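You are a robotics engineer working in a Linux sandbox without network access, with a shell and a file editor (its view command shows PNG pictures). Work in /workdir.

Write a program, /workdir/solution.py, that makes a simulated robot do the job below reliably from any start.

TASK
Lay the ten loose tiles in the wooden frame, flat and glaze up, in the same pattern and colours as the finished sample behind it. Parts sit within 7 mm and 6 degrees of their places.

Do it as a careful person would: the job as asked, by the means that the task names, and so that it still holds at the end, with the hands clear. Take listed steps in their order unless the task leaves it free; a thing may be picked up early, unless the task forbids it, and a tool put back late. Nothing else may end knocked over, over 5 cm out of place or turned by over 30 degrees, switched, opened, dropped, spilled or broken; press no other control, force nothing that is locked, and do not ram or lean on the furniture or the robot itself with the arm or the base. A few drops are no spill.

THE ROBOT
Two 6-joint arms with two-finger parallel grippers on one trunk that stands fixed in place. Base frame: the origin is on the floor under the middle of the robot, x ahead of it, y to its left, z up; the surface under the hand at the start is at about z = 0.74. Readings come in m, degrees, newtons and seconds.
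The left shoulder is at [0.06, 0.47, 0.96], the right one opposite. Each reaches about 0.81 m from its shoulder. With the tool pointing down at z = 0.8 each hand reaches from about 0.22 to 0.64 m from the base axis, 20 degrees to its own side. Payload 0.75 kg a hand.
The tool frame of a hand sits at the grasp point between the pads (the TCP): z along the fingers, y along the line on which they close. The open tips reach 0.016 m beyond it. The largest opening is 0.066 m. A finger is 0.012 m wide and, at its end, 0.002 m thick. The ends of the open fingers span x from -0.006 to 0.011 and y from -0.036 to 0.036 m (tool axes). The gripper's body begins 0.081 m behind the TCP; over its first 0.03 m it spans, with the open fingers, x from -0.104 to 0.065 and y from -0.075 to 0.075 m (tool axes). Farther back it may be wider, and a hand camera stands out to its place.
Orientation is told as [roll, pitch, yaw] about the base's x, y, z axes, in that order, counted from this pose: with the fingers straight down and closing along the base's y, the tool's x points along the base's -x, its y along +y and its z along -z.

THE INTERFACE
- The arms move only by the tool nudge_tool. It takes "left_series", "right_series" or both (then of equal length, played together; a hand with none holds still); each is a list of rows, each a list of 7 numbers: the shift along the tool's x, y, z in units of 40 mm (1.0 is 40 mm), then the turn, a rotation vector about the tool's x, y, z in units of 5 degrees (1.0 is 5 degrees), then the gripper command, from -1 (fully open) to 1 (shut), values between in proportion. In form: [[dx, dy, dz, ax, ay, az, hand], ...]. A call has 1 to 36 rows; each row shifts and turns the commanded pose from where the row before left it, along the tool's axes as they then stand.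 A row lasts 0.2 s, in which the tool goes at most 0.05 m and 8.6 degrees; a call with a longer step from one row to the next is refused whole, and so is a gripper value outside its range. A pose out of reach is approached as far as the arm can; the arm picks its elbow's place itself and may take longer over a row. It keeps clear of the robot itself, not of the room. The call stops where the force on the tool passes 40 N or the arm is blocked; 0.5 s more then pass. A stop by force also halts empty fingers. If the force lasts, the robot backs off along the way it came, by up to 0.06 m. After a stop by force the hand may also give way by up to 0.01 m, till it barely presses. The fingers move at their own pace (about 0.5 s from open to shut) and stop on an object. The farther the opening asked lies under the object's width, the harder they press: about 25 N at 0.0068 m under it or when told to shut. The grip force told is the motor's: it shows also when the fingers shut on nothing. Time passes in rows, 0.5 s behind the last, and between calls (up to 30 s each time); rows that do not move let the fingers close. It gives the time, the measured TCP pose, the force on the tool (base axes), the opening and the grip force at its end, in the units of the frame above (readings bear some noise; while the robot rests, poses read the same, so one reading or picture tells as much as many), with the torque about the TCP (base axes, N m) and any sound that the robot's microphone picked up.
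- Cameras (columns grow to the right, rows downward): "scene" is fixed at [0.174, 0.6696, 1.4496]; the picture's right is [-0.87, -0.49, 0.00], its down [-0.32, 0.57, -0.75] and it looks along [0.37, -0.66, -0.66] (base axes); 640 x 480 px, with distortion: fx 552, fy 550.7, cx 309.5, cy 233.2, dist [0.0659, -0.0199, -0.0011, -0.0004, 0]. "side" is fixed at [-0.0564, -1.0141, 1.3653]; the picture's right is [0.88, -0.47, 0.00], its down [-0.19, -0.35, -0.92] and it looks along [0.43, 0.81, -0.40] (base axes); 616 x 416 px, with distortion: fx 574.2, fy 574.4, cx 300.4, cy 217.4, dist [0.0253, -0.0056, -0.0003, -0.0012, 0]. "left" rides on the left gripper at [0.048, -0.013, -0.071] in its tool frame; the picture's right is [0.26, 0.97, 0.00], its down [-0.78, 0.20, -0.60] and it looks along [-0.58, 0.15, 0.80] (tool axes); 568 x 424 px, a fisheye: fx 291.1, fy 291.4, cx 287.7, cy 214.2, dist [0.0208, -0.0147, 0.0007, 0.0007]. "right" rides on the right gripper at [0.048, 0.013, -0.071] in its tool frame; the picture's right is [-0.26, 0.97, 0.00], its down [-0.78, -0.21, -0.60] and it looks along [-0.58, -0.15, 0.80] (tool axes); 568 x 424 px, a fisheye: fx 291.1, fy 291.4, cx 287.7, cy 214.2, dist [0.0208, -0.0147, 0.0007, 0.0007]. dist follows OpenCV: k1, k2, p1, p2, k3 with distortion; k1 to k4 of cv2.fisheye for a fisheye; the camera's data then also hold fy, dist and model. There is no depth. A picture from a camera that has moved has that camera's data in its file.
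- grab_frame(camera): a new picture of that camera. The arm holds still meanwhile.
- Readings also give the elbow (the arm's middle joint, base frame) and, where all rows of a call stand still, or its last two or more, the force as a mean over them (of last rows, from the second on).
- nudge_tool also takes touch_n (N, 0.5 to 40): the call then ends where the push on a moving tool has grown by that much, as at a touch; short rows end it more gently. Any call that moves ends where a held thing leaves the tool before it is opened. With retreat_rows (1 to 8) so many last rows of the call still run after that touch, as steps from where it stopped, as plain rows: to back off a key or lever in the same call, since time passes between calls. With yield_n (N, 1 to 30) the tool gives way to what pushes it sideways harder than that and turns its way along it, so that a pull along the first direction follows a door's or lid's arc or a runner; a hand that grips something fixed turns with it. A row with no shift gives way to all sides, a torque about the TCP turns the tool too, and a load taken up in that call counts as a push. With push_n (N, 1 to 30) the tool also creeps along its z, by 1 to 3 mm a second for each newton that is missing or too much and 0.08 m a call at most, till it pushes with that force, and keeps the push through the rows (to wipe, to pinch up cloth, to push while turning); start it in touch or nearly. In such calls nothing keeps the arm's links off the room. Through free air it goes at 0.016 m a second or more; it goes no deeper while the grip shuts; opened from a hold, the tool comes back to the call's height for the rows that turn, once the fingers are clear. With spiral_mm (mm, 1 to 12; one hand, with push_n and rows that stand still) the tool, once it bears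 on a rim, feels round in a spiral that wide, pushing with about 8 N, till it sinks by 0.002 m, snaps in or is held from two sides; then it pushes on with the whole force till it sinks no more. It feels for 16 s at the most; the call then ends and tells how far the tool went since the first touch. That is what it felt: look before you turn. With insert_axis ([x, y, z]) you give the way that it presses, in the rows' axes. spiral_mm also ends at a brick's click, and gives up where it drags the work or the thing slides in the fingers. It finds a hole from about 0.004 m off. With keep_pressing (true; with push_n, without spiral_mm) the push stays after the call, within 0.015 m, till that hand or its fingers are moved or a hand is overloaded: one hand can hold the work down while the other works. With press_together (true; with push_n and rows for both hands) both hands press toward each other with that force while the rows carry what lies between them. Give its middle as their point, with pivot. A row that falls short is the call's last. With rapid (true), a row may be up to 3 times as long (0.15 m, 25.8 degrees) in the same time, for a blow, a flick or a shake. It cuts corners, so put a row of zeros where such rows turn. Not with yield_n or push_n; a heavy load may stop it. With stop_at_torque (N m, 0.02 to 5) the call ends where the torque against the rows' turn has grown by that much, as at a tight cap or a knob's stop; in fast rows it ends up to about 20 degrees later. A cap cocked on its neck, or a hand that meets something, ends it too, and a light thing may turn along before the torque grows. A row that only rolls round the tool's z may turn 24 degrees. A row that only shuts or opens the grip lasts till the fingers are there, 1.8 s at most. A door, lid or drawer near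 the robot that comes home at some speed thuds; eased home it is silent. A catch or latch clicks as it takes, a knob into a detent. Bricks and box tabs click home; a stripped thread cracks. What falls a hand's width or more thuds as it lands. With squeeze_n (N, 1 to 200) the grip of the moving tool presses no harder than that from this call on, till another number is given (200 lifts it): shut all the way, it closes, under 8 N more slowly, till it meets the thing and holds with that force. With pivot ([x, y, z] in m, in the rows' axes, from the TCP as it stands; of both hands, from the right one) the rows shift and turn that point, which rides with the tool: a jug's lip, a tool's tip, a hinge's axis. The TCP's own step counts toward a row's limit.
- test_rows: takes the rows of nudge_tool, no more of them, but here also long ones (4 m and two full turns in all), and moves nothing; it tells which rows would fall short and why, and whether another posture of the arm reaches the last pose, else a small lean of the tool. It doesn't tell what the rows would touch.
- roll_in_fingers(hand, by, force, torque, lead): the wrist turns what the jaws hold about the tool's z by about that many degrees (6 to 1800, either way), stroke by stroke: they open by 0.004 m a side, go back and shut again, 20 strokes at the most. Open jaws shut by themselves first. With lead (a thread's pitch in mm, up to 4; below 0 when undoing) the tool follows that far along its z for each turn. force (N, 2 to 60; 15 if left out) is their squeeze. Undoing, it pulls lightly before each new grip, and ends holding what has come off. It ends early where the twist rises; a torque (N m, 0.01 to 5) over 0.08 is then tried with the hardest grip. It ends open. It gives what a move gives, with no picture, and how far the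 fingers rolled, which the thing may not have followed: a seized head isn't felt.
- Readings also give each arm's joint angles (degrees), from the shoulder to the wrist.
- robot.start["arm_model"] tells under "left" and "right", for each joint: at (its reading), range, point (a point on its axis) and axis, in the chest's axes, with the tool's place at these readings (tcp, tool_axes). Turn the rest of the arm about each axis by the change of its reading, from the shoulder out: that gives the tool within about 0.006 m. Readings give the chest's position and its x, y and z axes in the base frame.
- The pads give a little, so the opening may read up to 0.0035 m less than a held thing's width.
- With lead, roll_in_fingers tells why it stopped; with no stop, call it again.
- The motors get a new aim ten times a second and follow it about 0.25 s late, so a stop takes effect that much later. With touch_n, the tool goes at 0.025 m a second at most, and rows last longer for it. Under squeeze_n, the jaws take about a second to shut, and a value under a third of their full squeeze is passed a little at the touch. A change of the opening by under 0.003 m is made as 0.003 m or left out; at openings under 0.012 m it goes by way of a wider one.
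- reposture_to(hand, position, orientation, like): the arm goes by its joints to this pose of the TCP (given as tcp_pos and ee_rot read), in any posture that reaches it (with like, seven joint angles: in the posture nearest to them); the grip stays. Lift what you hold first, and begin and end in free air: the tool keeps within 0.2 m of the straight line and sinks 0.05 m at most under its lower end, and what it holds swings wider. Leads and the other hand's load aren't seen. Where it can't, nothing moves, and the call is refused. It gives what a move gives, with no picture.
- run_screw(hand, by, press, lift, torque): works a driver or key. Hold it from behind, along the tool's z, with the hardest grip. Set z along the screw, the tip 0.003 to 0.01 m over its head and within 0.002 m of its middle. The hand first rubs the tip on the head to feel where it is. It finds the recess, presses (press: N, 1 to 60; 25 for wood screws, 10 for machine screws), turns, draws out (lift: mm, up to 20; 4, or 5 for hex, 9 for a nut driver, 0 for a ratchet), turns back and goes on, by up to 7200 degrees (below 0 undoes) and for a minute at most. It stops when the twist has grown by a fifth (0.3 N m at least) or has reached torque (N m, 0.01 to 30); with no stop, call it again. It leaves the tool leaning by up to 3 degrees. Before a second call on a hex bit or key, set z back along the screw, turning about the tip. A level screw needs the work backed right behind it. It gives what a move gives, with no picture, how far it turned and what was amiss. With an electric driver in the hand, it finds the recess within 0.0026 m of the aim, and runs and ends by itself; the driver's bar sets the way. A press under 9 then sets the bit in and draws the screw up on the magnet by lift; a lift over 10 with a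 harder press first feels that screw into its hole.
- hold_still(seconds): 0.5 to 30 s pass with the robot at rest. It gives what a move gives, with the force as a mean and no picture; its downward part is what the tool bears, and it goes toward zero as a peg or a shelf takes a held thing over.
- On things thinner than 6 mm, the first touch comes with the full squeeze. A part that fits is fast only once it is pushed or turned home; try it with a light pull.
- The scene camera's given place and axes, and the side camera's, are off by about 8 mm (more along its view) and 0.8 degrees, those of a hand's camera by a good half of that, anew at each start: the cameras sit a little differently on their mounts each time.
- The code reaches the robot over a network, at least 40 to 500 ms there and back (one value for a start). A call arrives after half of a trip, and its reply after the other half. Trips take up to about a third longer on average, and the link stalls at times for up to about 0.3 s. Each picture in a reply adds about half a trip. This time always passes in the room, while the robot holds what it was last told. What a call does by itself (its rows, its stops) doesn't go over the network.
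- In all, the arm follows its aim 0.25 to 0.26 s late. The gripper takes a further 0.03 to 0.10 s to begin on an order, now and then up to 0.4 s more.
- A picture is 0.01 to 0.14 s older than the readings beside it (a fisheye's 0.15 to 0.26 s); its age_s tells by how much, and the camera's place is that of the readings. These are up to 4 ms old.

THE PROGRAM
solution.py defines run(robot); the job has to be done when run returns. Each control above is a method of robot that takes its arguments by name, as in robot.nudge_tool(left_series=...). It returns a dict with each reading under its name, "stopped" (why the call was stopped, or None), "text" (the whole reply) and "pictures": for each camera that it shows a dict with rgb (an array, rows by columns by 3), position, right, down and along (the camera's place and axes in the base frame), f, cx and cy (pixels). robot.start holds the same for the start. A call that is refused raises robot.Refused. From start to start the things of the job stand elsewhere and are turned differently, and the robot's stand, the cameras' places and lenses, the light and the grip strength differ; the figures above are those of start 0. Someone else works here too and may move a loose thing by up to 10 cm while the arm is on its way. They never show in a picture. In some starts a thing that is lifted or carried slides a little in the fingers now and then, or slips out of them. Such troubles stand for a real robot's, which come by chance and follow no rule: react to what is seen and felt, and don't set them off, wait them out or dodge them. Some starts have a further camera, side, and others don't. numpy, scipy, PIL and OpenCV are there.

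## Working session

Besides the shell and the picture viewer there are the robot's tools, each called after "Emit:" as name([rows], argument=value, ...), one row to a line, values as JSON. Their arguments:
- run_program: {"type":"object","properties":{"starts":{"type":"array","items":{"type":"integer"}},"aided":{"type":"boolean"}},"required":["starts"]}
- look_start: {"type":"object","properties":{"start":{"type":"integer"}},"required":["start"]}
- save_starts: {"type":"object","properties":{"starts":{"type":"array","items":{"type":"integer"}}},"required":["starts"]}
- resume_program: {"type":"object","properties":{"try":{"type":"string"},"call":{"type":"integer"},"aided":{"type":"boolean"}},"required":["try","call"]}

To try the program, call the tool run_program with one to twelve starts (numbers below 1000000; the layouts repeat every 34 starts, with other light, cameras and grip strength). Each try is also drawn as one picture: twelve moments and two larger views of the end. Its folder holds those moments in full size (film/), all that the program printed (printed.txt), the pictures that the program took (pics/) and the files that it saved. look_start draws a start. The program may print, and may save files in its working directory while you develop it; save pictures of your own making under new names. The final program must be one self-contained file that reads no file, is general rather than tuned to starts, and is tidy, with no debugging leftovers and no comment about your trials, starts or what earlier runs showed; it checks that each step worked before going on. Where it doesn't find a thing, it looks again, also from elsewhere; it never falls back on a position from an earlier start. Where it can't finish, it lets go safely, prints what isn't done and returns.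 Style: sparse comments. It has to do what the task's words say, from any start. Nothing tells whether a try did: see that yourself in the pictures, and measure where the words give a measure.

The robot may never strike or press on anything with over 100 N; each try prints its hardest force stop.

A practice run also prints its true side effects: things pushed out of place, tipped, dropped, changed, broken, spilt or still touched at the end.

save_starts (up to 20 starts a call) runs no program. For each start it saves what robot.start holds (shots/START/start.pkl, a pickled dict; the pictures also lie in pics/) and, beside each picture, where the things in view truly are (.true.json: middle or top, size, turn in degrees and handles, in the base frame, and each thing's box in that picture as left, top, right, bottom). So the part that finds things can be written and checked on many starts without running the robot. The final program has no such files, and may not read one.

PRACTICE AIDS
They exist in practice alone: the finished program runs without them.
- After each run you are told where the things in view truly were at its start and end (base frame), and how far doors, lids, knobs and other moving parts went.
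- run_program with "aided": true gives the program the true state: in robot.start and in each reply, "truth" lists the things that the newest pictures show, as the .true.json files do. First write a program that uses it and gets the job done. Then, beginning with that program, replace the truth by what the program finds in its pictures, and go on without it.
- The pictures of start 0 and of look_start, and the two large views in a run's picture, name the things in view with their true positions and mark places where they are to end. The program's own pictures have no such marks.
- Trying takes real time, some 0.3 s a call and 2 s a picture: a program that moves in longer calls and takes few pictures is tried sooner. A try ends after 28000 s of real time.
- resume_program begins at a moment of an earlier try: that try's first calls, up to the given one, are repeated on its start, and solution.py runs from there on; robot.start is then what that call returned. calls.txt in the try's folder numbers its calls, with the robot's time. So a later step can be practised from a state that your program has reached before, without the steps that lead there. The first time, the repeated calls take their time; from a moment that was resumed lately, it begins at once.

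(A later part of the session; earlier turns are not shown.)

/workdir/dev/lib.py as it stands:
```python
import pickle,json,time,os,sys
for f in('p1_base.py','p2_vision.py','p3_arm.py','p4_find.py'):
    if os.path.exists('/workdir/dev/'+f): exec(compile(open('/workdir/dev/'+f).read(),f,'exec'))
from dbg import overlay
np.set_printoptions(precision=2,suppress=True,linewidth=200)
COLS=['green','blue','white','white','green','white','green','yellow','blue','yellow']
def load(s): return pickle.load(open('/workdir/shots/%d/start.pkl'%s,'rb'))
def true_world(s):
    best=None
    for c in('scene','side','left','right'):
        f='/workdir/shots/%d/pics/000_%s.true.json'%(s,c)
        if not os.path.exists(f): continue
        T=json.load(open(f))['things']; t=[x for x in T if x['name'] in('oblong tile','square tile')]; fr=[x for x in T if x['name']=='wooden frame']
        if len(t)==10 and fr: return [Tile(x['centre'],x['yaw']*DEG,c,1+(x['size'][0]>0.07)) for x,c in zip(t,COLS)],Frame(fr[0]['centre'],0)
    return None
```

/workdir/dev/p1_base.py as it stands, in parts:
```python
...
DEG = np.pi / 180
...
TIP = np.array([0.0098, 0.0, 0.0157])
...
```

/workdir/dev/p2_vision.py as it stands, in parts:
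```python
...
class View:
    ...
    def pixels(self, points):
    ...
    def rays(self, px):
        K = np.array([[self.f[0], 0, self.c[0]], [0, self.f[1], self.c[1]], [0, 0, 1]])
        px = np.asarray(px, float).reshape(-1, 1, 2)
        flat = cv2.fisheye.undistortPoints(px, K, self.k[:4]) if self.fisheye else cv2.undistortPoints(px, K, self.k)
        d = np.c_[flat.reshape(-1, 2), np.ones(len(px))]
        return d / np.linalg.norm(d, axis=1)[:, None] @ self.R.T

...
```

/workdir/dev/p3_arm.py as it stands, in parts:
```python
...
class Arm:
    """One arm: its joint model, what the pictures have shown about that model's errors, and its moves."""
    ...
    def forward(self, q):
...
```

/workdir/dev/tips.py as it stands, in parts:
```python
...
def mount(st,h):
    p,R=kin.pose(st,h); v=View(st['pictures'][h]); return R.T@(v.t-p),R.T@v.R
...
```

```bash
cd /workdir/dev; cat e3.py; cat t_find.py; cat mkviews.py
```

```text
import sys; sys.path.insert(0,'/workdir/dev')
from dbg import Rec, overlay
import json,pickle
def run(robot):
    robot=Rec(robot); L=robot.log
    arms={h:Arm(robot,h) for h in('left','right')}
    T=json.load(open('/workdir/shots/0/pics/000_scene.true.json'))['things']
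    cols=['green','blue','white','white','green','white','green','yellow','blue','yellow']
    tiles=[Tile(x['centre'],x['yaw']*DEG,c,1+(x['size'][0]>0.07)) for x,c in zip(T,cols)]
    frame=Frame([0.545,0.01],0); frame.root=flat_root(0.0005,0.2*DEG)
    bodies=tiles+[frame]; traces=[]
    def truth(t):
        c=[x for x in robot.truth if x['name'] in(('oblong tile','square tile') if t is not frame else('wooden frame',))]
        if not c: return None
        x=min(c,key=lambda x:np.linalg.norm(np.array(x['centre'])-t.p)); return x['centre'],x['yaw'],x['tilt']
    def look(arm,held=None,loose=(),wide=False):
        view=View(robot.grab_frame(camera=arm.name)['pictures'][arm.name])
        p0,R0=arm.camera()
        def aim():
            view.p,view.R=arm.camera(); root=np.linalg.cholesky(arm.doubt)
            if held: p,R,_=arm.pose(); held.p,held.R=p+R@held.rel[0],R@held.rel[1]
            return root,np.c_[arm.camera_slope()@root,full_root(0.0003,0.08*DEG)]
        if wide:
            root,vr=aim(); e=align(view,bodies,bodies,{view:vr},((60,200),(14,20),(4,1))); arm.error=arm.error+root@e.moved[view][:15]
        root,vr=aim()
        for t in loose:
            align(view,bodies,[t],{t:flat_root(0.01,8*DEG)},((40,60),(10,10),(4,1))); t.root=flat_root(0.003,2*DEG)
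        if held:
            axes=held.R if abs(held.R[:,1]@arm.pose()[1][:,1])>0.7 else held.R@about_z(np.pi/2)
            held.root=np.kron(np.eye(2),axes)*[0.004,0.001,0.003,1.5*DEG,4*DEG,1.5*DEG]
            align(view,bodies,[held],{held:held.root},((30,60),(8,10)))
        e=align(view,bodies,bodies,{view:vr,**{b:b.root for b in bodies}},((8,1),(4,1),(3,1)),held)
        arm.error=arm.error+root@e.moved[view][:15]; N=root@e.narrow[view][:15]; arm.doubt=N@N.T
        L('look',e.count,e.fit.mean(),np.r_[view.p-p0,turn_of(view.R@R0.T)]*([1e3]*3+[1/DEG]*3))
        for i,b in enumerate(bodies):
            m=e.owner==i; b.shown=m.sum(); b.fit=e.fit[m].mean() if m.any() else 0
            if b is held or b in loose or b is frame: L('   ',getattr(b,'colour','frame'),b.shown,b.fit,b.p*1e3,b.yaw/DEG,b.tilt/DEG,'truth',truth(b))
        if held:
            p,R,_=arm.pose(); a,B=arm.camera(); Q=B@view.R.T
            held.p,held.R=a+Q@(held.p-view.p),Q@held.R; held.rel=(R.T@(held.p-p),R.T@held.R); L('    rel',held.rel[0]*1e3,turn_of(held.rel[1])/DEG)
        overlay(view,e,'o%03d.jpg'%robot.n)
        return view
    def tips(arm,view):
        view.p,view.R=arm.mount[0]+arm.error[6:9],turn(arm.error[9:12])@arm.mount[1]
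        out=[]
        for sg in(-1,1):
            g=view.pixels(TIP+[0,sg*arm.gap/2,0]); x0,y0=int(g[0])-45,int(g[1])-45
            im=cv2.resize(view.rgb[y0:y0+90,x0:x0+90].max(2),None,fx=4,fy=4,interpolation=cv2.INTER_CUBIC)
            m=cv2.morphologyEx((im<np.percentile(im,8)+32).astype(np.uint8),cv2.MORPH_OPEN,np.ones((5,5),np.uint8))
            n,lab,stt,_=cv2.connectedComponentsWithStats(m); yy,xx=np.nonzero(lab==1+stt[1:,4].argmax()); i=np.argmax(-sg*0.6*xx-yy)
            out.append([(xx[i]+.5)/4-.5+x0,(yy[i]+.5)/4-.5+y0])
        d=view.rays(out); X=np.linalg.lstsq(np.c_[-d[0],d[1]],[0,arm.gap,0],rcond=None)[0]
        miss=TIP-(view.p+(X[0]*d[0]+X[1]*d[1])/2); L('tips',miss*1e3)
        S=np.zeros((3,15)); S[:,6:9]=np.eye(3); v=TIP-view.p; S[:,9:12]=np.cross(np.eye(3),v).T
        gain=arm.doubt@S.T@np.linalg.inv(S@arm.doubt@S.T+np.eye(3)*0.0005**2); arm.error=arm.error+gain@miss; arm.doubt=arm.doubt-gain@S@arm.doubt
    def rep(arm,tip,tag,R=None):
        p,Q,_=arm.pose(); traces.append((tag,)+arm.trace); pickle.dump(traces,open('traces.pkl','wb'))
        L(tag,tip*1e3,'err',(p-tip)*1e3,turn_of(Q@R.T)/DEG if R is not None else '','q-u',(arm.q-arm.command)/DEG,'F',arm.state[arm.name+'_ft_force'])
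    def go(arm,tip,R,tag='go',step=0.025,**k):
        tip=np.array(tip,float); arm.go(tip,R,step,**k); rep(arm,tip,tag,R)
    def shift(arm,tip,tag='shift',**k):
        tip=np.array(tip,float); arm.shift(tip,**k); rep(arm,tip,tag)
    a=arms['left']; go(a,[0.25,0.45,0.98],TOOL_DOWN,step=0.04)
    a=arms['right']
    go(a,[0.48,-0.25,0.90],leaning(0,10*DEG),step=0.04); v=look(a,wide=True); tips(a,v)
    go(a,[0.48,-0.08,0.88],leaning(20*DEG,30*DEG)); v=look(a,wide=True); tips(a,v)
    go(a,[0.48,-0.2,0.84],leaning(90*DEG,35*DEG)); v=look(a,wide=True); tips(a,v)
    rows=[]
    def push(t,way,dist,az,lean,depth=0.005,also=()):
        a.grip=0; R=leaning(az*DEG,lean*DEG); d=heading(way)
        ext=np.abs(t.R.T@d)@t.half; face=t.p-d*ext+UP*(0.005-depth); c=face-d*0.014
        hi=t.p[2]+0.04
        a.follow(a.route([a.tip*[1,1,0]+UP*hi,c*[1,1,0]+UP*hi,c+UP*0.014],R)); rep(a,c+UP*0.014,'over',R); shift(a,c)
        goal=face+d*dist; shift(a,goal,'push',free=False,step=0.004); p,Q,_=a.pose()
        a.follow(a.route([p-d*0.006,p-d*0.006+UP*0.035],R,0.008)); t.p=t.p+d*max(dist,0)*0.8; look(a,loose=[t,*also])
        face2=t.p-d*(np.abs(t.R.T@d)@t.half)
        L('PUSH rel',wrap(way-az*DEG)/DEG,'lean',lean,'q5',a.q[4]/DEG,'moved',(face2-face)@d*1e3,'offset',(face2-p)@d*1e3,'depth',(t.p[2]+0.005-p[2])*1e3,'lag',(goal-p)*1e3)
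        rows.append((p,Q,d,t.p.copy(),t.R.copy(),face)); pickle.dump(rows,open('push.pkl','wb'))
    t=tiles[5]
    for az,lean in((0,45),(45,45),(90,45),(0,30),(45,30),(90,30)):
        for k in(np.pi,0): push(t,wrap(t.yaw+np.pi/2+k),0.006 if az<90 else 0.009,az,lean)
    az=t.yaw+np.pi; R=leaning(az,45*DEG); a.grip=OPEN; c=t.p-heading(az)*0.032
    a.follow(a.route([a.tip*[1,1,0]+UP*0.80,c+UP*0.03,c+UP*0.015],R)); rep(a,c+UP*0.015,'hover',R); look(a,loose=[t]); c=t.p-heading(az)*0.032+UP*0.001
    shift(a,c+UP*0.004); shift(a,c); a.fingers(0); p,Q,_=a.pose(); L('shut',a.gap,p*1e3); t.rel=(Q.T@(t.p-p),Q.T@t.R); look(a,held=t)
    go(a,c+UP*0.045,R,'lift',0.012); look(a,held=t)
    R=leaning(0,45*DEG); c=np.array([0.555,-0.062,0.80]); go(a,c,R,'carry'); look(a,held=t); L(a.q/DEG)
    go(a,c-UP*0.013,R,'lower',0.008); shift(a,c-UP*0.023); look(a,held=t)
    a.fingers(0.057); go(a,c+UP*0.01,R,'up',0.012); t.p[2]=0.769; t.R=about_z(t.yaw); look(a,loose=[t])
    for over in(0.001,0.004,0.009):
        gap=t.p[1]-0.025-(frame.p[1]-FRAME_IN); push(t,-np.pi/2,gap+over-0.003,40,45,also=[frame])
    for over in(0.001,0.004,0.009):
        gap=frame.p[0]+FRAME_IN-t.p[0]-0.051; push(t,0,gap+over-0.005,25,40,also=[frame])
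    robot.grab_frame(camera='scene')
from lib import *
V=pickle.load(open('views.pkl','rb')); mode=sys.argv[1]
PAT='YWBYWWGGWGGWGGBW'; tt=0
for s,c,p,R,fit,n in V:
    if fit<0.5: continue
    tiles,frame=true_world(s); bodies=tiles+[frame]; v=View(load(s)['pictures'][c]); t0=time.time()
    if mode=='frame':
        if c not in('scene','side'): continue
        f=frame_in(v,np.array([0.55,0]),0.3)
        print(s,c,None if f is None else(round(f.fit,2),f.shown,np.round((f.p-frame.p)*1e3)[:2].tolist(),round(f.yaw/DEG,1)),end=' | ')
    v.p,v.R=p,R
    if mode=='sample':
        r=read_sample(v,frame)
        if r is None: print(s,c,'none',end=' | '); continue
        got=''.join('WYGB'[k] for k in r[0].argmax(1)); print(s,c,'ok' if got==PAT else got,round(r[2],2),np.round((r[3]-frame.p)*1e3)[:2].tolist(),round(r[4]/DEG),end=' | ')
    tt+=time.time()-t0
print(tt)
from lib import *
out=[]
for s in range(40):
    w=true_world(s)
    if w is None: continue
    tiles,frame=w; bodies=tiles+[frame]; st=load(s)
    class Rb: start=st
    for c in('scene','side','left','right'):
        v=View(st['pictures'][c])
        if c in('scene','side'): e=align(v,bodies,bodies,{v:full_root(0.01,DEG)},((20,40),(5,1),(3,1)))
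        else:
            a=Arm(Rb,c); root=a.camera_slope()*a.DOUBT
            e=align(v,bodies,bodies,{v:root},((70,300),(20,30),(5,1),(3,1)))
        out.append((s,c,v.p,v.R,e.fit.mean() if e else 0,e.count if e else 0))
pickle.dump(out,open('views.pkl','wb'))
for c in('scene','side','left','right'): print(c,[(o[0],round(o[4],2),o[5]) for o in out if o[1]==c and o[4]<0.6])
```

View /workdir/start0/pics/000_scene.png

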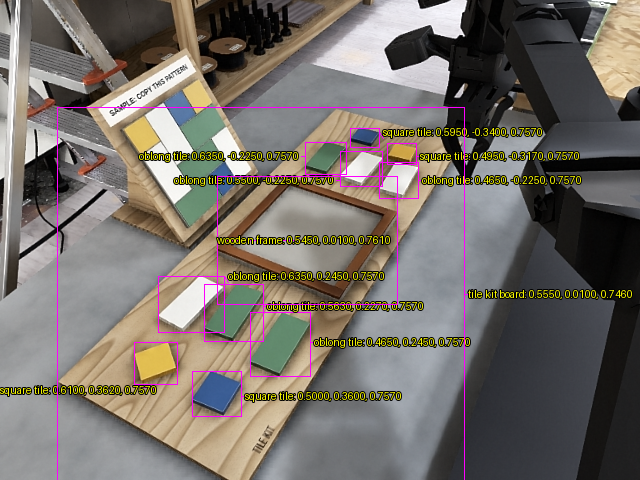

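```bash
cd /workdir; ls runs/008_start0 runs/008_start0/pics | head -60; ls start0/pics; cut -c1-220 runs/008_start0/log.txt | head -60
```

```text
runs/008_start0:
calls.txt
film
film.png
log.txt
o003.jpg
o005.jpg
o007.jpg
o012.jpg
o017.jpg
o022.jpg
o027.jpg
o032.jpg
o037.jpg
o042.jpg
o047.jpg
o052.jpg
o057.jpg
o062.jpg
o067.jpg
o069.jpg
o073.jpg
o075.jpg
o077.jpg
o080.jpg
o083.jpg
o088.jpg
o093.jpg
o098.jpg
o103.jpg
o108.jpg
o113.jpg
pics
printed.txt
push.pkl
solution.py
traces.pkl

runs/008_start0/pics:
000_left.json
000_left.png
000_right.json
000_right.png
000_scene.json
000_scene.png
000_side.json
000_side.png
004_right.json
004_right.png
006_right.json
006_right.png
009_right.json
009_right.png
016_right.json
016_right.png
022_right.json
022_right.png
029_right.json
029_right.png
035_right.json
000_left.json
000_left.png
000_right.json
000_right.png
000_scene.json
000_scene.png
000_side.json
000_side.png
[1 3s] go [250.0, 450.0, 980.0] err [-1.32, 0.18, -1.71] [-0.78, 0.1, -0.19] q-u [-0.75, 0.25, 0.22, 0.9, -0.14, -1.1] F [4.0, -0.5, 2.0]
[2 5s] go [480.0, -250.0, 900.0] err [-0.24, 0.3, 2.26] [0.38, -0.0, -0.32] q-u [0.01, -0.52, -0.28, 0.44, 0.22, 0.2] F [0.4, 0.7, 2.5]
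[3 5s] look 349 0.76 [-3.6, -5.07, -2.69, -4.81, -2.27, 8.53]
[3 5s]     frame 112 0.73 [545.0, 10.2, 764.0] -0.04 0.0 truth ([0.545, 0.01, 0.761], -90.0, 0)
[3 5s] tips [2.74, -2.99, 2.14]
[4 8s] go [480.0, -80.0, 880.0] err [-1.16, -0.91, -1.63] [-0.36, 0.46, 0.1] q-u [-0.14, -0.37, 0.16, 0.53, 0.56, -0.59] F [-4.2, -4.4, 0.8]
[5 8s] look 466 0.79 [-0.81, 2.46, -0.6, -0.21, 0.3, -0.11]
[5 8s]     frame 215 0.79 [545.0, 10.2, 764.0] -0.06 0.0 truth ([0.545, 0.01, 0.761], -90.0, 0)
[5 8s] tips [-0.12, 0.07, 0.25]
[6 13s] go [480.0, -200.0, 840.0] err [-1.09, 1.44, -0.45] [0.06, 0.39, -0.08] q-u [0.19, -0.25, -0.37, -0.03, 0.08, 0.46] F [-1.5, 0.0, 1.3]
[7 13s] look 537 0.78 [-0.27, -1.56, -0.1, 0.08, 0.21, 0.34]
[7 13s]     frame 339 0.79 [545.0, 10.3, 764.0] -0.02 0.0 truth ([0.545, 0.01, 0.761], -90.0, 0)
[7 13s] tips [0.01, -0.21, 0.03]
[8 18s] over [503.6, -223.6, 771.0] err [-0.92, 0.53, 0.26] [0.35, 0.46, 0.01] q-u [-0.19, -0.5, 0.21, 0.69, 0.71, -0.75] F [-3.9, -3.5, 3.2]
[9 19s] shift [503.6, -223.6, 757.0] err [0.58, -0.92, 0.65]  q-u [0.15, -0.44, 0.29, 0.18, 0.16, 0.13] F [-3.2, -2.2, 2.6]
[10 21s] push [483.7, -225.0, 757.0] err [2.74, -0.49, 1.43]  q-u [-0.4, 0.73, -0.46, -0.31, 0.13, 0.43] F [5.0, 2.3, -2.8]
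[12 23s] look 486 0.75 [-0.02, -1.4, -0.13, -0.19, -0.1, 0.0]
[12 23s]     white 78 0.92 [456.7, -226.9, 757.0] -86.51 0.0 truth ([0.457, -0.226, 0.757], -87.0, 0)
[12 23s]     frame 180 0.76 [545.0, 10.5, 764.0] -0.18 0.0 truth ([0.545, 0.01, 0.761], -90.0, 0)
[12 23s] PUSH rel -175.91 lean 45 q5 -27.0 moved 7.52 offset 4.21 depth 3.57 lag [-2.74, 0.49, -1.43]
[13 26s] over [417.8, -229.2, 771.0] err [0.25, 0.97, 2.12] [0.3, -0.02, -0.03] q-u [-0.2, -0.65, 0.19, 0.44, 0.41, -0.4] F [-2.0, -3.3, 3.4]
[14 27s] shift [417.8, -229.2, 757.0] err [0.49, 0.38, 0.89]  q-u [0.1, -0.66, 0.27, -0.03, 0.32, 0.13] F [-2.9, -3.2, 3.2]
[15 29s] push [437.7, -228.0, 757.0] err [0.18, 1.29, 1.76]  q-u [0.34, -0.75, 0.09, 0.53, 0.1, -0.6] F [-4.8, -3.3, 6.9]
[17 31s] look 463 0.72 [-0.94, -0.14, -0.18, 0.06, -0.08, 0.08]
[17 31s]     white 111 0.68 [466.1, -225.6, 757.0] -87.58 0.0 truth ([0.467, -0.225, 0.757], -88.0, 0)
[17 31s]     frame 210 0.78 [545.4, 10.7, 764.0] -0.09 0.0 truth ([0.545, 0.01, 0.761], -90.0, 0)
[17 31s] PUSH rel 3.49 lean 45 q5 -31.19 moved 8.51 offset 2.25 depth 3.24 lag [-0.18, -1.29, -1.76]
[18 36s] over [505.1, -224.0, 771.0] err [-0.71, 1.78, -1.12] [0.37, 0.46, -0.04] q-u [0.2, -0.17, 0.03, -0.65, 0.04, 1.07] F [-4.4, -1.3, 2.2]
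[19 37s] shift [505.1, -224.0, 757.0] err [-0.1, 1.49, 1.06]  q-u [0.31, -0.29, 0.07, -0.47, -0.08, 0.75] F [-3.3, -2.1, 2.4]
[20 39s] push [485.1, -224.8, 757.0] err [3.37, 0.42, 2.5]  q-u [-0.19, 1.01, -0.77, 0.11, -0.17, 0.53] F [5.7, 1.1, -4.3]
[22 41s] look 603 0.74 [0.76, -0.28, 0.11, 0.02, -0.23, -0.06]
[22 41s]     white 67 0.96 [460.5, -226.2, 757.0] -87.95 0.0 truth ([0.461, -0.225, 0.757], -88.0, 0)
[22 41s]     frame 259 0.77 [545.2, 10.7, 764.0] -0.12 0.0 truth ([0.545, 0.01, 0.761], -90.0, 0)
[22 41s] PUSH rel 137.42 lean 45 q5 -17.99 moved 5.34 offset 2.72 depth 2.5 lag [-3.37, -0.42, -2.5]
[23 43s] over [421.5, -227.6, 771.0] err [1.91, 1.88, 2.61] [0.28, -0.33, -0.0] q-u [-0.07, -0.41, -0.16, -0.07, 0.21, 0.3] F [0.8, -1.1, 3.9]
[24 45s] shift [421.5, -227.6, 757.0] err [-2.01, -0.8, -0.89]  q-u [-0.01, -0.35, 0.23, -0.98, -0.18, 0.79] F [-3.3, -1.9, 3.4]
[25 47s] push [441.5, -226.9, 757.0] err [0.55, 1.2, 0.44]  q-u [0.3, -0.4, -0.08, -0.75, 0.22, 0.99] F [-5.3, -1.3, 5.7]
[27 49s] look 534 0.68 [-0.53, -0.13, -0.23, 0.11, 0.08, -0.0]
[27 49s]     white 117 0.66 [471.6, -226.6, 757.0] -93.29 0.0 truth ([0.472, -0.225, 0.757], -93.0, 0)
[27 49s]     frame 179 0.76 [545.5, 10.9, 764.0] -0.05 0.0 truth ([0.545, 0.01, 0.761], -90.0, 0)
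[27 49s] PUSH rel -42.95 lean 45 q5 -20.42 moved 6.53 offset -0.06 depth 4.56 lag [-0.55, -1.2, -0.44]
[28 52s] over [510.6, -228.8, 771.0] err [-1.46, 2.6, -1.5] [0.51, 0.39, -0.15] q-u [0.02, -0.15, 0.25, 0.8, 0.11, -0.26] F [-6.5, -1.3, 1.9]
[29 54s] shift [510.6, -228.8, 757.0] err [-0.57, 0.26, -0.72]  q-u [0.28, -0.08, 0.08, 0.54, -0.05, -0.32] F [-5.8, -1.1, 2.3]
[30 56s] push [487.6, -227.5, 757.0] err [2.42, -0.31, 3.12]  q-u [-0.2, 1.47, -0.88, 0.43, -0.42, -0.13] F [6.3, 0.5, -4.6]
[32 58s] look 434 0.79 [0.44, 0.39, 0.64, -0.16, -0.08, -0.04]
[32 58s]     white 64 0.8 [463.9, -225.6, 757.0] -94.55 0.0 truth ([0.465, -0.225, 0.757], -95.0, 0)
[32 58s]     frame 201 0.84 [545.4, 10.7, 764.0] -0.11 0.0 truth ([0.545, 0.01, 0.761], -90.0, 0)
[32 58s] PUSH rel 86.71 lean 45 q5 -53.88 moved 6.69 offset 0.12 depth 1.88 lag [-2.42, 0.31, -3.12]
[33 60s] over [425.0, -222.5, 771.0] err [2.89, 3.11, 2.37] [0.48, -0.38, 0.27] q-u [0.04, -0.14, -0.57, 0.11, -0.52, 0.06] F [0.6, -1.0, 2.9]
[34 61s] shift [425.0, -222.5, 757.0] err [-2.01, -1.07, -1.62]  q-u [0.18, -0.12, -0.01, 0.24, -0.43, -0.03] F [-4.5, -0.8, 4.0]
[35 63s] push [447.9, -224.3, 757.0] err [-1.67, 3.38, 0.78]  q-u [0.62, -0.21, -0.18, 0.13, -0.61, 0.24] F [-7.3, -0.2, 4.9]
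[37 65s] look 365 0.79 [0.03, 0.01, -0.06, -0.01, -0.03, 0.06]
[37 65s]     white 104 0.79 [475.7, -224.0, 757.0] -94.24 0.0 truth ([0.476, -0.223, 0.757], -94.0, 0)
[37 65s]     frame 170 0.81 [545.4, 10.7, 764.0] -0.12 0.0 truth ([0.545, 0.01, 0.761], -90.0, 0)
[37 65s] PUSH rel -94.55 lean 45 q5 -48.58 moved 11.34 offset 4.27 depth 4.22 lag [1.67, -3.38, -0.78]
[38 70s] over [514.6, -226.8, 771.0] err [-1.41, 0.1, -1.38] [0.21, 0.33, 0.15] q-u [-0.16, -0.29, 0.27, 0.65, -0.49, -0.74] F [-4.4, -2.9, 2.2]
[39 72s] shift [514.6, -226.8, 757.0] err [0.08, 0.31, 1.35]  q-u [0.19, -0.44, 0.16, 0.69, -0.2, -0.31] F [-6.2, -3.3, 5.3]
[40 74s] push [494.6, -225.4, 757.0] err [2.71, -1.23, 2.68]  q-u [-0.36, 1.05, -0.5, 0.25, -0.28, -0.02] F [4.9, 2.1, -2.5]
[42 76s] look 466 0.74 [-0.14, -0.05, -0.21, -0.01, 0.01, 0.08]
[42 76s]     white 65 0.97 [469.7, -224.4, 757.0] -93.97 0.0 truth ([0.47, -0.223, 0.757], -94.0, 0)
```

```bash
cd /workdir/runs/008_start0; python3 -c "
import cv2,numpy as np
a=[cv2.imread('o%03d.jpg'%n) for n in (3,67,77,83)]
cv2.imwrite('/workdir/view/m.jpg',np.vstack([np.hstack(a[:2]),np.hstack(a[2:])]))"; sed -n '/hover/,/up/p' log.txt | cut -c1-200 | head -50
```

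```text
[68 119s] hover [491.1, -258.9, 772.0] err [-1.96, 2.12, -1.04] [0.43, 0.46, 0.27] q-u [0.21, -0.11, -0.55, 0.39, 0.39, -0.05] F [1.1, 0.2, 2.3]
[69 119s] look 491 0.72 [0.25, -1.07, -0.15, -0.12, -0.21, 0.01]
[69 119s]     white 88 0.74 [497.1, -226.1, 757.0] -99.65 0.0 truth ([0.497, -0.226, 0.757], -100.0, 0)
[69 119s]     frame 228 0.77 [545.3, 10.8, 764.0] -0.12 0.0 truth ([0.545, 0.01, 0.761], -90.0, 0)
[70 121s] shift [491.8, -257.6, 762.0] err [-0.44, 0.33, -0.58]  q-u [0.24, -0.05, 0.02, 0.33, 0.48, 0.17] F [-5.5, -0.6, 1.9]
[71 122s] shift [491.8, -257.6, 758.0] err [0.57, 0.54, 1.91]  q-u [0.2, -0.32, 0.13, 0.56, 0.49, -0.44] F [-6.8, -1.0, 6.2]
[72 123s] shut 0.05 [493.0, -256.6, 759.2]
[73 123s] look 390 0.73 [-0.01, -0.14, -0.22, 0.08, 0.06, -0.04]
[73 123s]     white 62 0.79 [498.1, -227.2, 757.0] -99.22 0.75 truth ([0.498, -0.226, 0.757], -99.0, 0)
[73 123s]     frame 178 0.83 [545.3, 10.9, 764.0] -0.13 0.0 truth ([0.545, 0.01, 0.761], -90.0, 0)
[73 123s]     rel [-19.61, -0.3, 22.67] [-165.6, 0.7, 67.9]
[74 125s] lift [491.8, -257.6, 803.0] err [-2.02, 1.54, -0.23] [0.39, 0.38, 0.14] q-u [-0.06, 1.46, -0.37, 0.53, 0.28, -0.26] F [5.9, 0.3, -4.7]
[75 125s] look 343 0.69 [-0.17, 0.04, 0.21, 0.0, -0.01, 0.09]
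[75 125s]     white 80 0.65 [494.8, -225.1, 801.0] -99.21 0.79 truth ([0.495, -0.225, 0.801], -99.0, 1)
[75 125s]     frame 92 0.77 [545.3, 10.9, 764.0] -0.17 0.0 truth ([0.545, 0.01, 0.761], -90.0, 0)
[75 125s]     rel [-20.69, -0.23, 23.67] [-165.2, 1.0, 68.8]
[76 129s] carry [555.0, -62.0, 800.0] err [-2.34, -0.87, -4.96] [-0.35, 0.37, 0.23] q-u [-0.06, -0.24, 0.59, 0.12, 0.46, 0.03] F [-5.5, -6.8, 1.3]
[77 129s] look 290 0.73 [-0.24, 1.66, -0.58, 0.21, -0.12, 0.1]
[77 129s]     white 57 0.44 [582.7, -61.0, 792.1] -179.38 1.32 truth ([0.583, -0.061, 0.792], -180.0, 2)
[77 129s]     frame 121 0.84 [545.2, 10.4, 764.0] -0.08 0.0 truth ([0.545, 0.01, 0.761], -90.0, 0)
[77 129s]     rel [-19.57, -0.11, 23.03] [-165.5, 1.1, 68.2]
[77 129s] [47.7, 51.5, 67.5, 132.1, -42.0, -90.9]
[78 130s] lower [555.0, -62.0, 787.0] err [0.4, 0.09, -0.36] [0.22, 0.17, 0.08] q-u [0.09, -0.26, 0.48, 0.53, 0.17, -0.39] F [-4.7, -4.9, 2.2]
[79 132s] shift [555.0, -62.0, 777.0] err [0.32, -0.7, -0.04]  q-u [0.05, -0.3, 0.55, 0.35, 0.17, -0.17] F [-3.7, -4.4, 1.1]
[80 132s] look 271 0.81 [0.14, -0.16, -0.58, -0.08, -0.02, 0.03]
[80 132s]     white 54 0.88 [584.9, -63.1, 773.9] -179.45 1.31 truth ([0.585, -0.062, 0.774], -180.0, 2)
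[80 132s]     frame 116 0.85 [545.2, 10.4, 764.0] -0.07 0.0 truth ([0.545, 0.01, 0.761], -90.0, 0)
[80 132s]     rel [-19.25, -0.19, 22.44] [-165.7, 1.3, 68.5]
[82 134s] up [555.0, -62.0, 810.0] err [0.62, -0.0, 3.34] [0.16, -0.28, -0.2] q-u [-0.12, 1.55, -0.19, 0.0, 0.08, 0.24] F [7.1, 8.0, -3.9]
```

View /workdir/view/m.jpg

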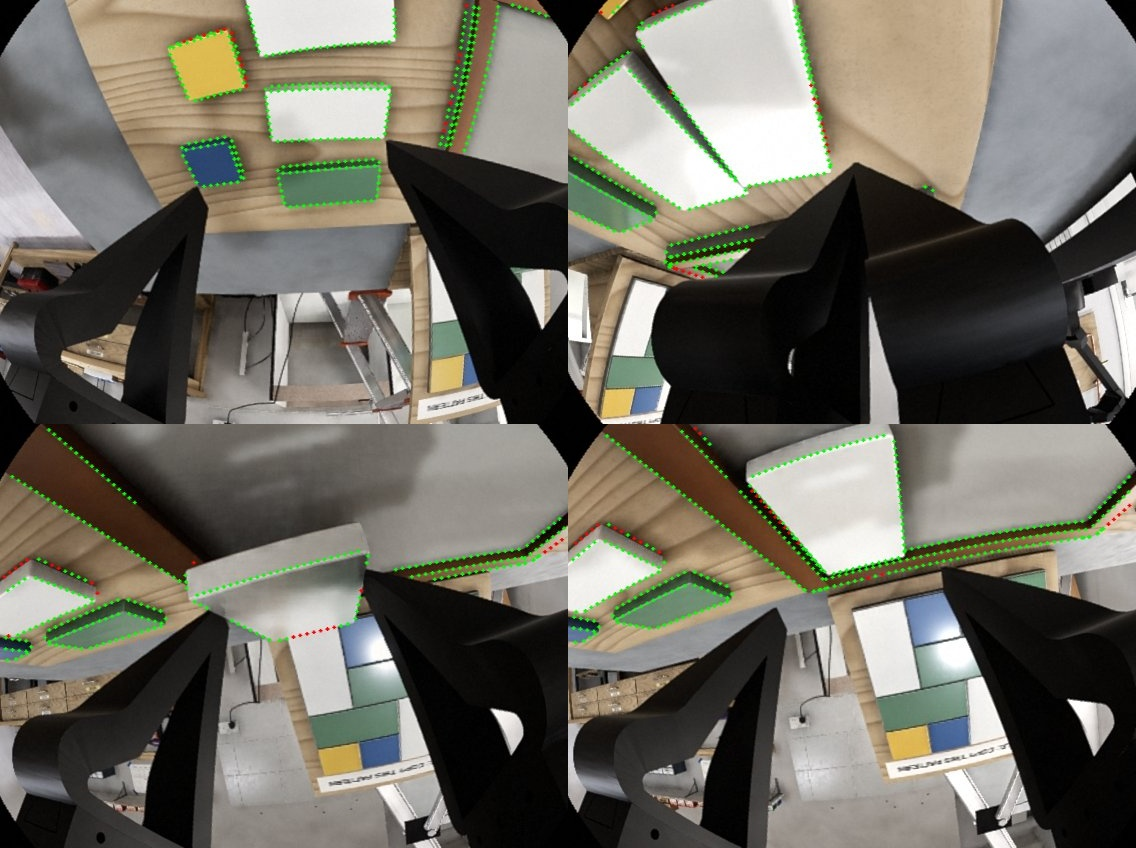

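```bash
cd /workdir/dev; cat > fing.py <<'E'
from lib import *
import glob
st=load(0)
class Rb: start=st
a=Arm(Rb,'right'); v=View(st['pictures']['right'])
print(a.hand,a.limits/DEG, [np.linalg.norm(a.forward(np.r_[0,0.5,q*DEG,0,0,0])[3][4]-a.shoulder) for q in(0,14,17,20,30)], a.shoulder)
v.p,v.R=a.mount[0]+[0.0027,-0.003,0.0021],a.mount[1]
print(v.pixels(TIP))
for px in[(288,164),(230,210),(177,256),(335,192),(380,220),(292,300),(296,250)]:
    d=v.rays([px])[0]; n=np.array([1,0,0.29]); s=(TIP-v.p)@n/(d@n); print(px,(v.p+s*d)*1e3)
print(st['text'][:1500])
E
python3 fing.py; tail -5 ../runs/008_start0/calls.txt | cut -c1-200
```

```text
0.19971815140342128 [[-175.  175.]
 [-104.   70.]
 [   2.  178.]
 [-175.  175.]
 [-105.  126.]
 [-175.  175.]] [np.float64(0.6029339006054412), np.float64(0.6056523141038833), np.float64(0.6050591074432861), np.float64(0.6040512635071318), np.float64(0.5977081764313272)] [ 0.06 -0.47  0.96]
[288.26 160.27]
(288, 164) [11.68  0.4   9.22]
(230, 210) [ 21.34  -8.79 -24.08]
(177, 256) [ 26.13 -12.77 -40.62]
(335, 192) [ 22.24  11.61 -27.2 ]
(380, 220) [ 26.51  16.13 -41.93]
(292, 300) [ 30.09   5.59 -54.26]
(296, 250) [ 27.47   5.5  -45.23]
clock: 0.0
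left_tcp_pos: [0.2776, 0.0775, 1.0641]
left_ee_rot: [0.7, 0.5, -0.2]
left_ft_force: [-0.7, 0.4, -0.5]
left_torque: [-0.02, -0.05, 0.0]
left_finger_gap: 0.066
left_finger_force: 0.1
left_joint angles: [60.9, 19.2, 0.0, 63.2, 0.1, 98.6, 60.7]
left_elbow: [0.135, 0.335, 1.224]
right_tcp_pos: [0.3238, -0.1384, 1.0516]
right_ee_rot: [-0.4, 0.7, 0.3]
right_ft_force: [0.7, 0.0, 0.1]
right_torque: [-0.01, 0.01, 0.0]
right_finger_gap: 0.066
right_finger_force: 0.0
right_joint angles: [51.3, 13.2, 0.0, 74.3, 0.3, 93.2, 51.0]
right_elbow: [0.1391, -0.3709, 1.2381]
chest position: [0.0001, 0.0001, 0.9601]
chest axes: [[1.0, 0.0, 0.0], [0.0, 1.0, 0.0], [0.0, 0.0, 1.0]]
110 175.9 s nudge_tool
111 177.8 s nudge_tool
112 179.8 s nudge_tool
113 180.0 s grab_frame
114 180.2 s grab_frame
```

```bash
cd /workdir/dev; cat > sp.py <<'E'
from lib import *
for s in (0,1,2,3,5,8):
    st=load(s)
    class Rb: start=st
    for h in('left','right'):
        a=Arm(Rb,h); print(s,h,round(a.hand,4),a.shoulder*1e3,np.array([np.linalg.norm(a.forward(np.r_[0,0.5,q*DEG,0,0,0])[3][4]-a.shoulder) for q in(2,8,11,14,17,20,25,30)])*1e3)
E
python3 sp.py; ls ../runs/004_start0 ../runs/005_start0 ../runs/006_start0 | grep -v jpg; head -c 2500 ../runs/004_start0/printed.txt; cat kin.py
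```

```text
0 left 0.1997 [ 60.1 470.1 960.1] [603.84 605.56 605.8  605.63 605.03 604.03 601.43 597.69]
0 right 0.1997 [  60.1 -469.9  960.1] [603.87 605.59 605.83 605.65 605.06 604.05 601.45 597.71]
1 left 0.1997 [ 60.  470.  959.9] [603.88 605.61 605.85 605.67 605.08 604.07 601.48 597.73]
1 right 0.1997 [  60.  -470.   959.9] [603.97 605.69 605.93 605.76 605.16 604.16 601.56 597.82]
2 left 0.1997 [ 60.09 469.99 960.1 ] [603.85 605.57 605.81 605.64 605.05 604.04 601.44 597.7 ]
2 right 0.1997 [  59.91 -470.01  960.1 ] [603.78 605.5  605.74 605.57 604.98 603.97 601.38 597.64]
3 left 0.1997 [ 60.09 469.99 959.9 ] [603.94 605.66 605.9  605.72 605.13 604.12 601.53 597.79]
3 right 0.1997 [  59.91 -470.01  959.9 ] [603.82 605.55 605.79 605.61 605.02 604.02 601.43 597.69]
5 left 0.1998 [ 59.99 470.09 959.9 ] [603.89 605.62 605.86 605.68 605.09 604.09 601.5  597.76]
5 right 0.1997 [  59.81 -469.91  959.9 ] [603.86 605.58 605.82 605.64 605.05 604.05 601.45 597.7 ]
8 left 0.1997 [ 60.19 469.89 959.8 ] [603.92 605.64 605.88 605.71 605.11 604.11 601.51 597.77]
8 right 0.1997 [  60.01 -470.11  959.8 ] [603.93 605.65 605.88 605.7  605.11 604.1  601.5  597.75]
../runs/004_start0:
calls.txt
film
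film.png
log.pkl
pics
printed.txt
solution.py

../runs/005_start0:
calls.txt
film
film.png
log.pkl
pics
printed.txt
solution.py

../runs/006_start0:
calls.txt
film
film.png
log.txt
pics
printed.txt
solution.py
/workdir/runs/004_start0 True ['Refused', 'start']
left cmd [0.3 0.3 1. ] err [ 1.2 -1.7 -1.3] [-0.1  0.6  0.2] F [4.4, -2.7, 1.3] t 2.2 None [] [35.2, -10.2, 0.0, 113.2, 0.5, 77.5, 35.2] real 1.12
clock: 2.2
left_tcp_pos: [0.3012, 0.2983, 0.9987]
left_ee_rot: [-0.1, 0.6, 0.2]
left_ft_force: [4.4, -2.7, 1.3]
left_torque: [0.11, 0.12, 0.01]
left_finger_gap: 0.066
left_finger_force: 0.1
left_joint angles: [35.2, -10.2, 0.0, 113.2, 0.5, 77.5, 35.2]
left_elbow: [0.0641, 0.4671, 1.2659]
right_tcp_pos: [0.3237, -0.1384, 1.0516]
right_ee_rot: [-0.4, 0.7, 0.3]
right_ft_force: [-0.5, -0.4, -0.2]
right_torque: [0.02, -0.08, -0.03]
right_finger_gap: 0.066
right_finger_force: 0.1
right_joint angles: [51.3, 13.2, 0.0, 74.3, 0.3, 93.3, 51.0]
right_elbow: [0.1391, -0.3709, 1.2381]
left joints allow a turn about the tool's z of: [210.0, -140.0]
chest position: [0.0001, 0.0001, 0.9601]
chest axes: [[1.0, 0.0, 0.0], [0.0, 1.0, 0.0], [0.0, 0.0, 1.0]]
right cmd [ 0.4  -0.05  0.98] err [-1.3  0.4  2.9] [ 0.  -0.1  0.1] F [-7.4, -8.4, -3.1] t 4.0 None [] [51.2, 41.0, 0.0, 42.3, 0.0, 96.6, 51.0] real 0.93
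  grab ['stopped', 'text', 'taken', 'truth', 'pictures'] real 0.92 None
right cmd [0.45 0.   0.92] err [-26.9 -25.7  29. ] [-0.3  0.2  0.1] F [-4.3, -4.9, -0.3] t 5.5 None [] [50.8, 58.3, 0.0, 15.8, 0.0, 106.3, 50.6] real 0.67
  grab ['stopped', 'text', 'taken', 'truth', 'pictures'] real 0.97 None
right cmd [0.5  0.01 0.86] err [-71.5 -35.6  80.5] [-0.2  0.1  0. ] F [0.6, 0.4, -0.4] t 6.5 None [] [50.3, 61.2, 0.0, 11.9, 0.0, 107.3, 50.3] real 0.52
  grab ['stopped', 'text', 'taken', 'truth', 'pictures'] real 0.80 None
right cmd [0.545 0.01  0.82 ] err [-115.5  -35.7  119. ] [-0.2  0.1  0. ] F [-2.1, -0.9, 0.6] t 7.5 None [] [50.3, 60.5, 0.0, 13.4, 0.0, 106.4, 50.2] real 0.52
  grab ['stopped', 'text', 'taken', 'truth', 'pictures'] real 0.75 None
right cmd [0.545 0.01  0.82 ] err [-115.4  -35.7  119.1] [-0.2  0.1  0. ] F [-1.0, -1.5, 0.4] t 8.6 None [] [50.2, 60.6, 0.0, 13.3, 0.0, 106.4, 50.2] real 0.45
right cmd [0.545 0.01  0.82 ] err [-115.3  -35.6  119.2] [-0.2  0.1  0. ] F [-1.3, -1.9, 0.0] t 9.4 None [] [50.2, 60.6, 0.0, 13.3, 0.0, 106.4, 50.2] real 0.46
right cmd [0.545 0.01  0.82 ] err [-115.2  -35.6  119.2] [-0.2  0.1  0. ] F [-1.0, -1.4, 0.4] t 10.2 None [] [50.2, 60.6, 0.0, 13.3, 0.0, 106.4, 50.2] real 0.46
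right cmd [0.546 0.01  0.82 ] err [-115.3  -35.9  120.2] [0.  0.  0.1] F [-2.3, -2.0, 0.8] t 11.1 None [] [50.2, 60.3, 0.0, 13.6, 0.0, 106.1, 50.0] real 0.46
rightimport numpy as np
from scipy.spatial.transform import Rotation as Rot
R0=np.diag([-1.,1,-1])
def rv2m(v): return Rot.from_rotvec(v).as_matrix()
def m2rv(M): return Rot.from_matrix(M).as_rotvec()
def pose(r,h):
    return np.array(r[h+'_tcp_pos']), Rot.from_euler('xyz',r[h+'_ee_rot'],degrees=True).as_matrix()@R0
def lean(az,tilt,spin=0):
    """tool leaning so that the fingers point toward azimuth az; closing line level if spin is 0"""
    return Rot.from_euler('ZY',[az,-tilt],degrees=True).as_matrix()@R0@rv2m([0,0,np.radians(spin)])
class Chain:
    def __init__(s,start,h):
        m=start['arm_model'][h]; k=[i for i in range(7) if m['range'][i][1]>m['range'][i][0]]
        s.k=k
        C=np.array(start['chest axes']).T; c=np.array(start['chest position'])
        s.q0=np.radians(np.array(m['at'])[k]); s.lim=np.radians(np.array(m['range'])[k])
        s.pt=np.array(m['point'])[k]@C.T+c; s.ax=np.array(m['axis'])[k]@C.T
        s.ax/=np.linalg.norm(s.ax,axis=1)[:,None]
        s.p=C@np.array(m['tcp'])+c; s.R=Rot.from_matrix(C@np.array(m['tool_axes']).T).as_matrix()
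    def fk(s,q,jac=False):
        R=np.eye(3);t=np.zeros(3);A=[];P=[]
        for a,p,d in zip(s.ax,s.pt,q-s.q0):
            A.append(R@a);P.append(R@p+t)
            Q=rv2m(a*d); t=t+R@(p-Q@p); R=R@Q
        p=R@s.p+t
        if not jac: return p,R@s.R
        A=np.array(A);P=np.array(P)
        return p,R@s.R,np.vstack([np.cross(A,p-P).T,A.T]),P
    def ik(s,p,R,q):
        q=np.array(q,float)
        for i in range(60):
            a,B,J,_=s.fk(q,True)
            e=np.r_[p-a,m2rv(R@B.T)]
            if np.abs(e).max()<1e-6: return q
            d=np.linalg.solve(J.T@J+1e-7*np.eye(6),J.T@e)
            q=q+d*min(1,0.3/np.abs(d).max())
            q[2]=max(q[2],0.03)
        return None
    def read(s,r,h): return np.radians(np.array(r[h+'_joint angles'])[s.k])
def rows(p0,Ra,p1,Rb,g,step=0.03,ang=6,n=None):
    rv=m2rv(Ra.T@Rb)
    n=n or int(max(1,np.ceil(np.linalg.norm(p1-p0)/step),np.ceil(np.degrees(np.linalg.norm(rv))/ang)))
    out=[];R=Ra
    for i in range(n):
        out.append([*(R.T@(p1-p0)/n/0.04),*(np.degrees(rv)/n/5),g])
        R=R@rv2m(rv/n)
    return [[float(x) for x in r] for r in out]
```

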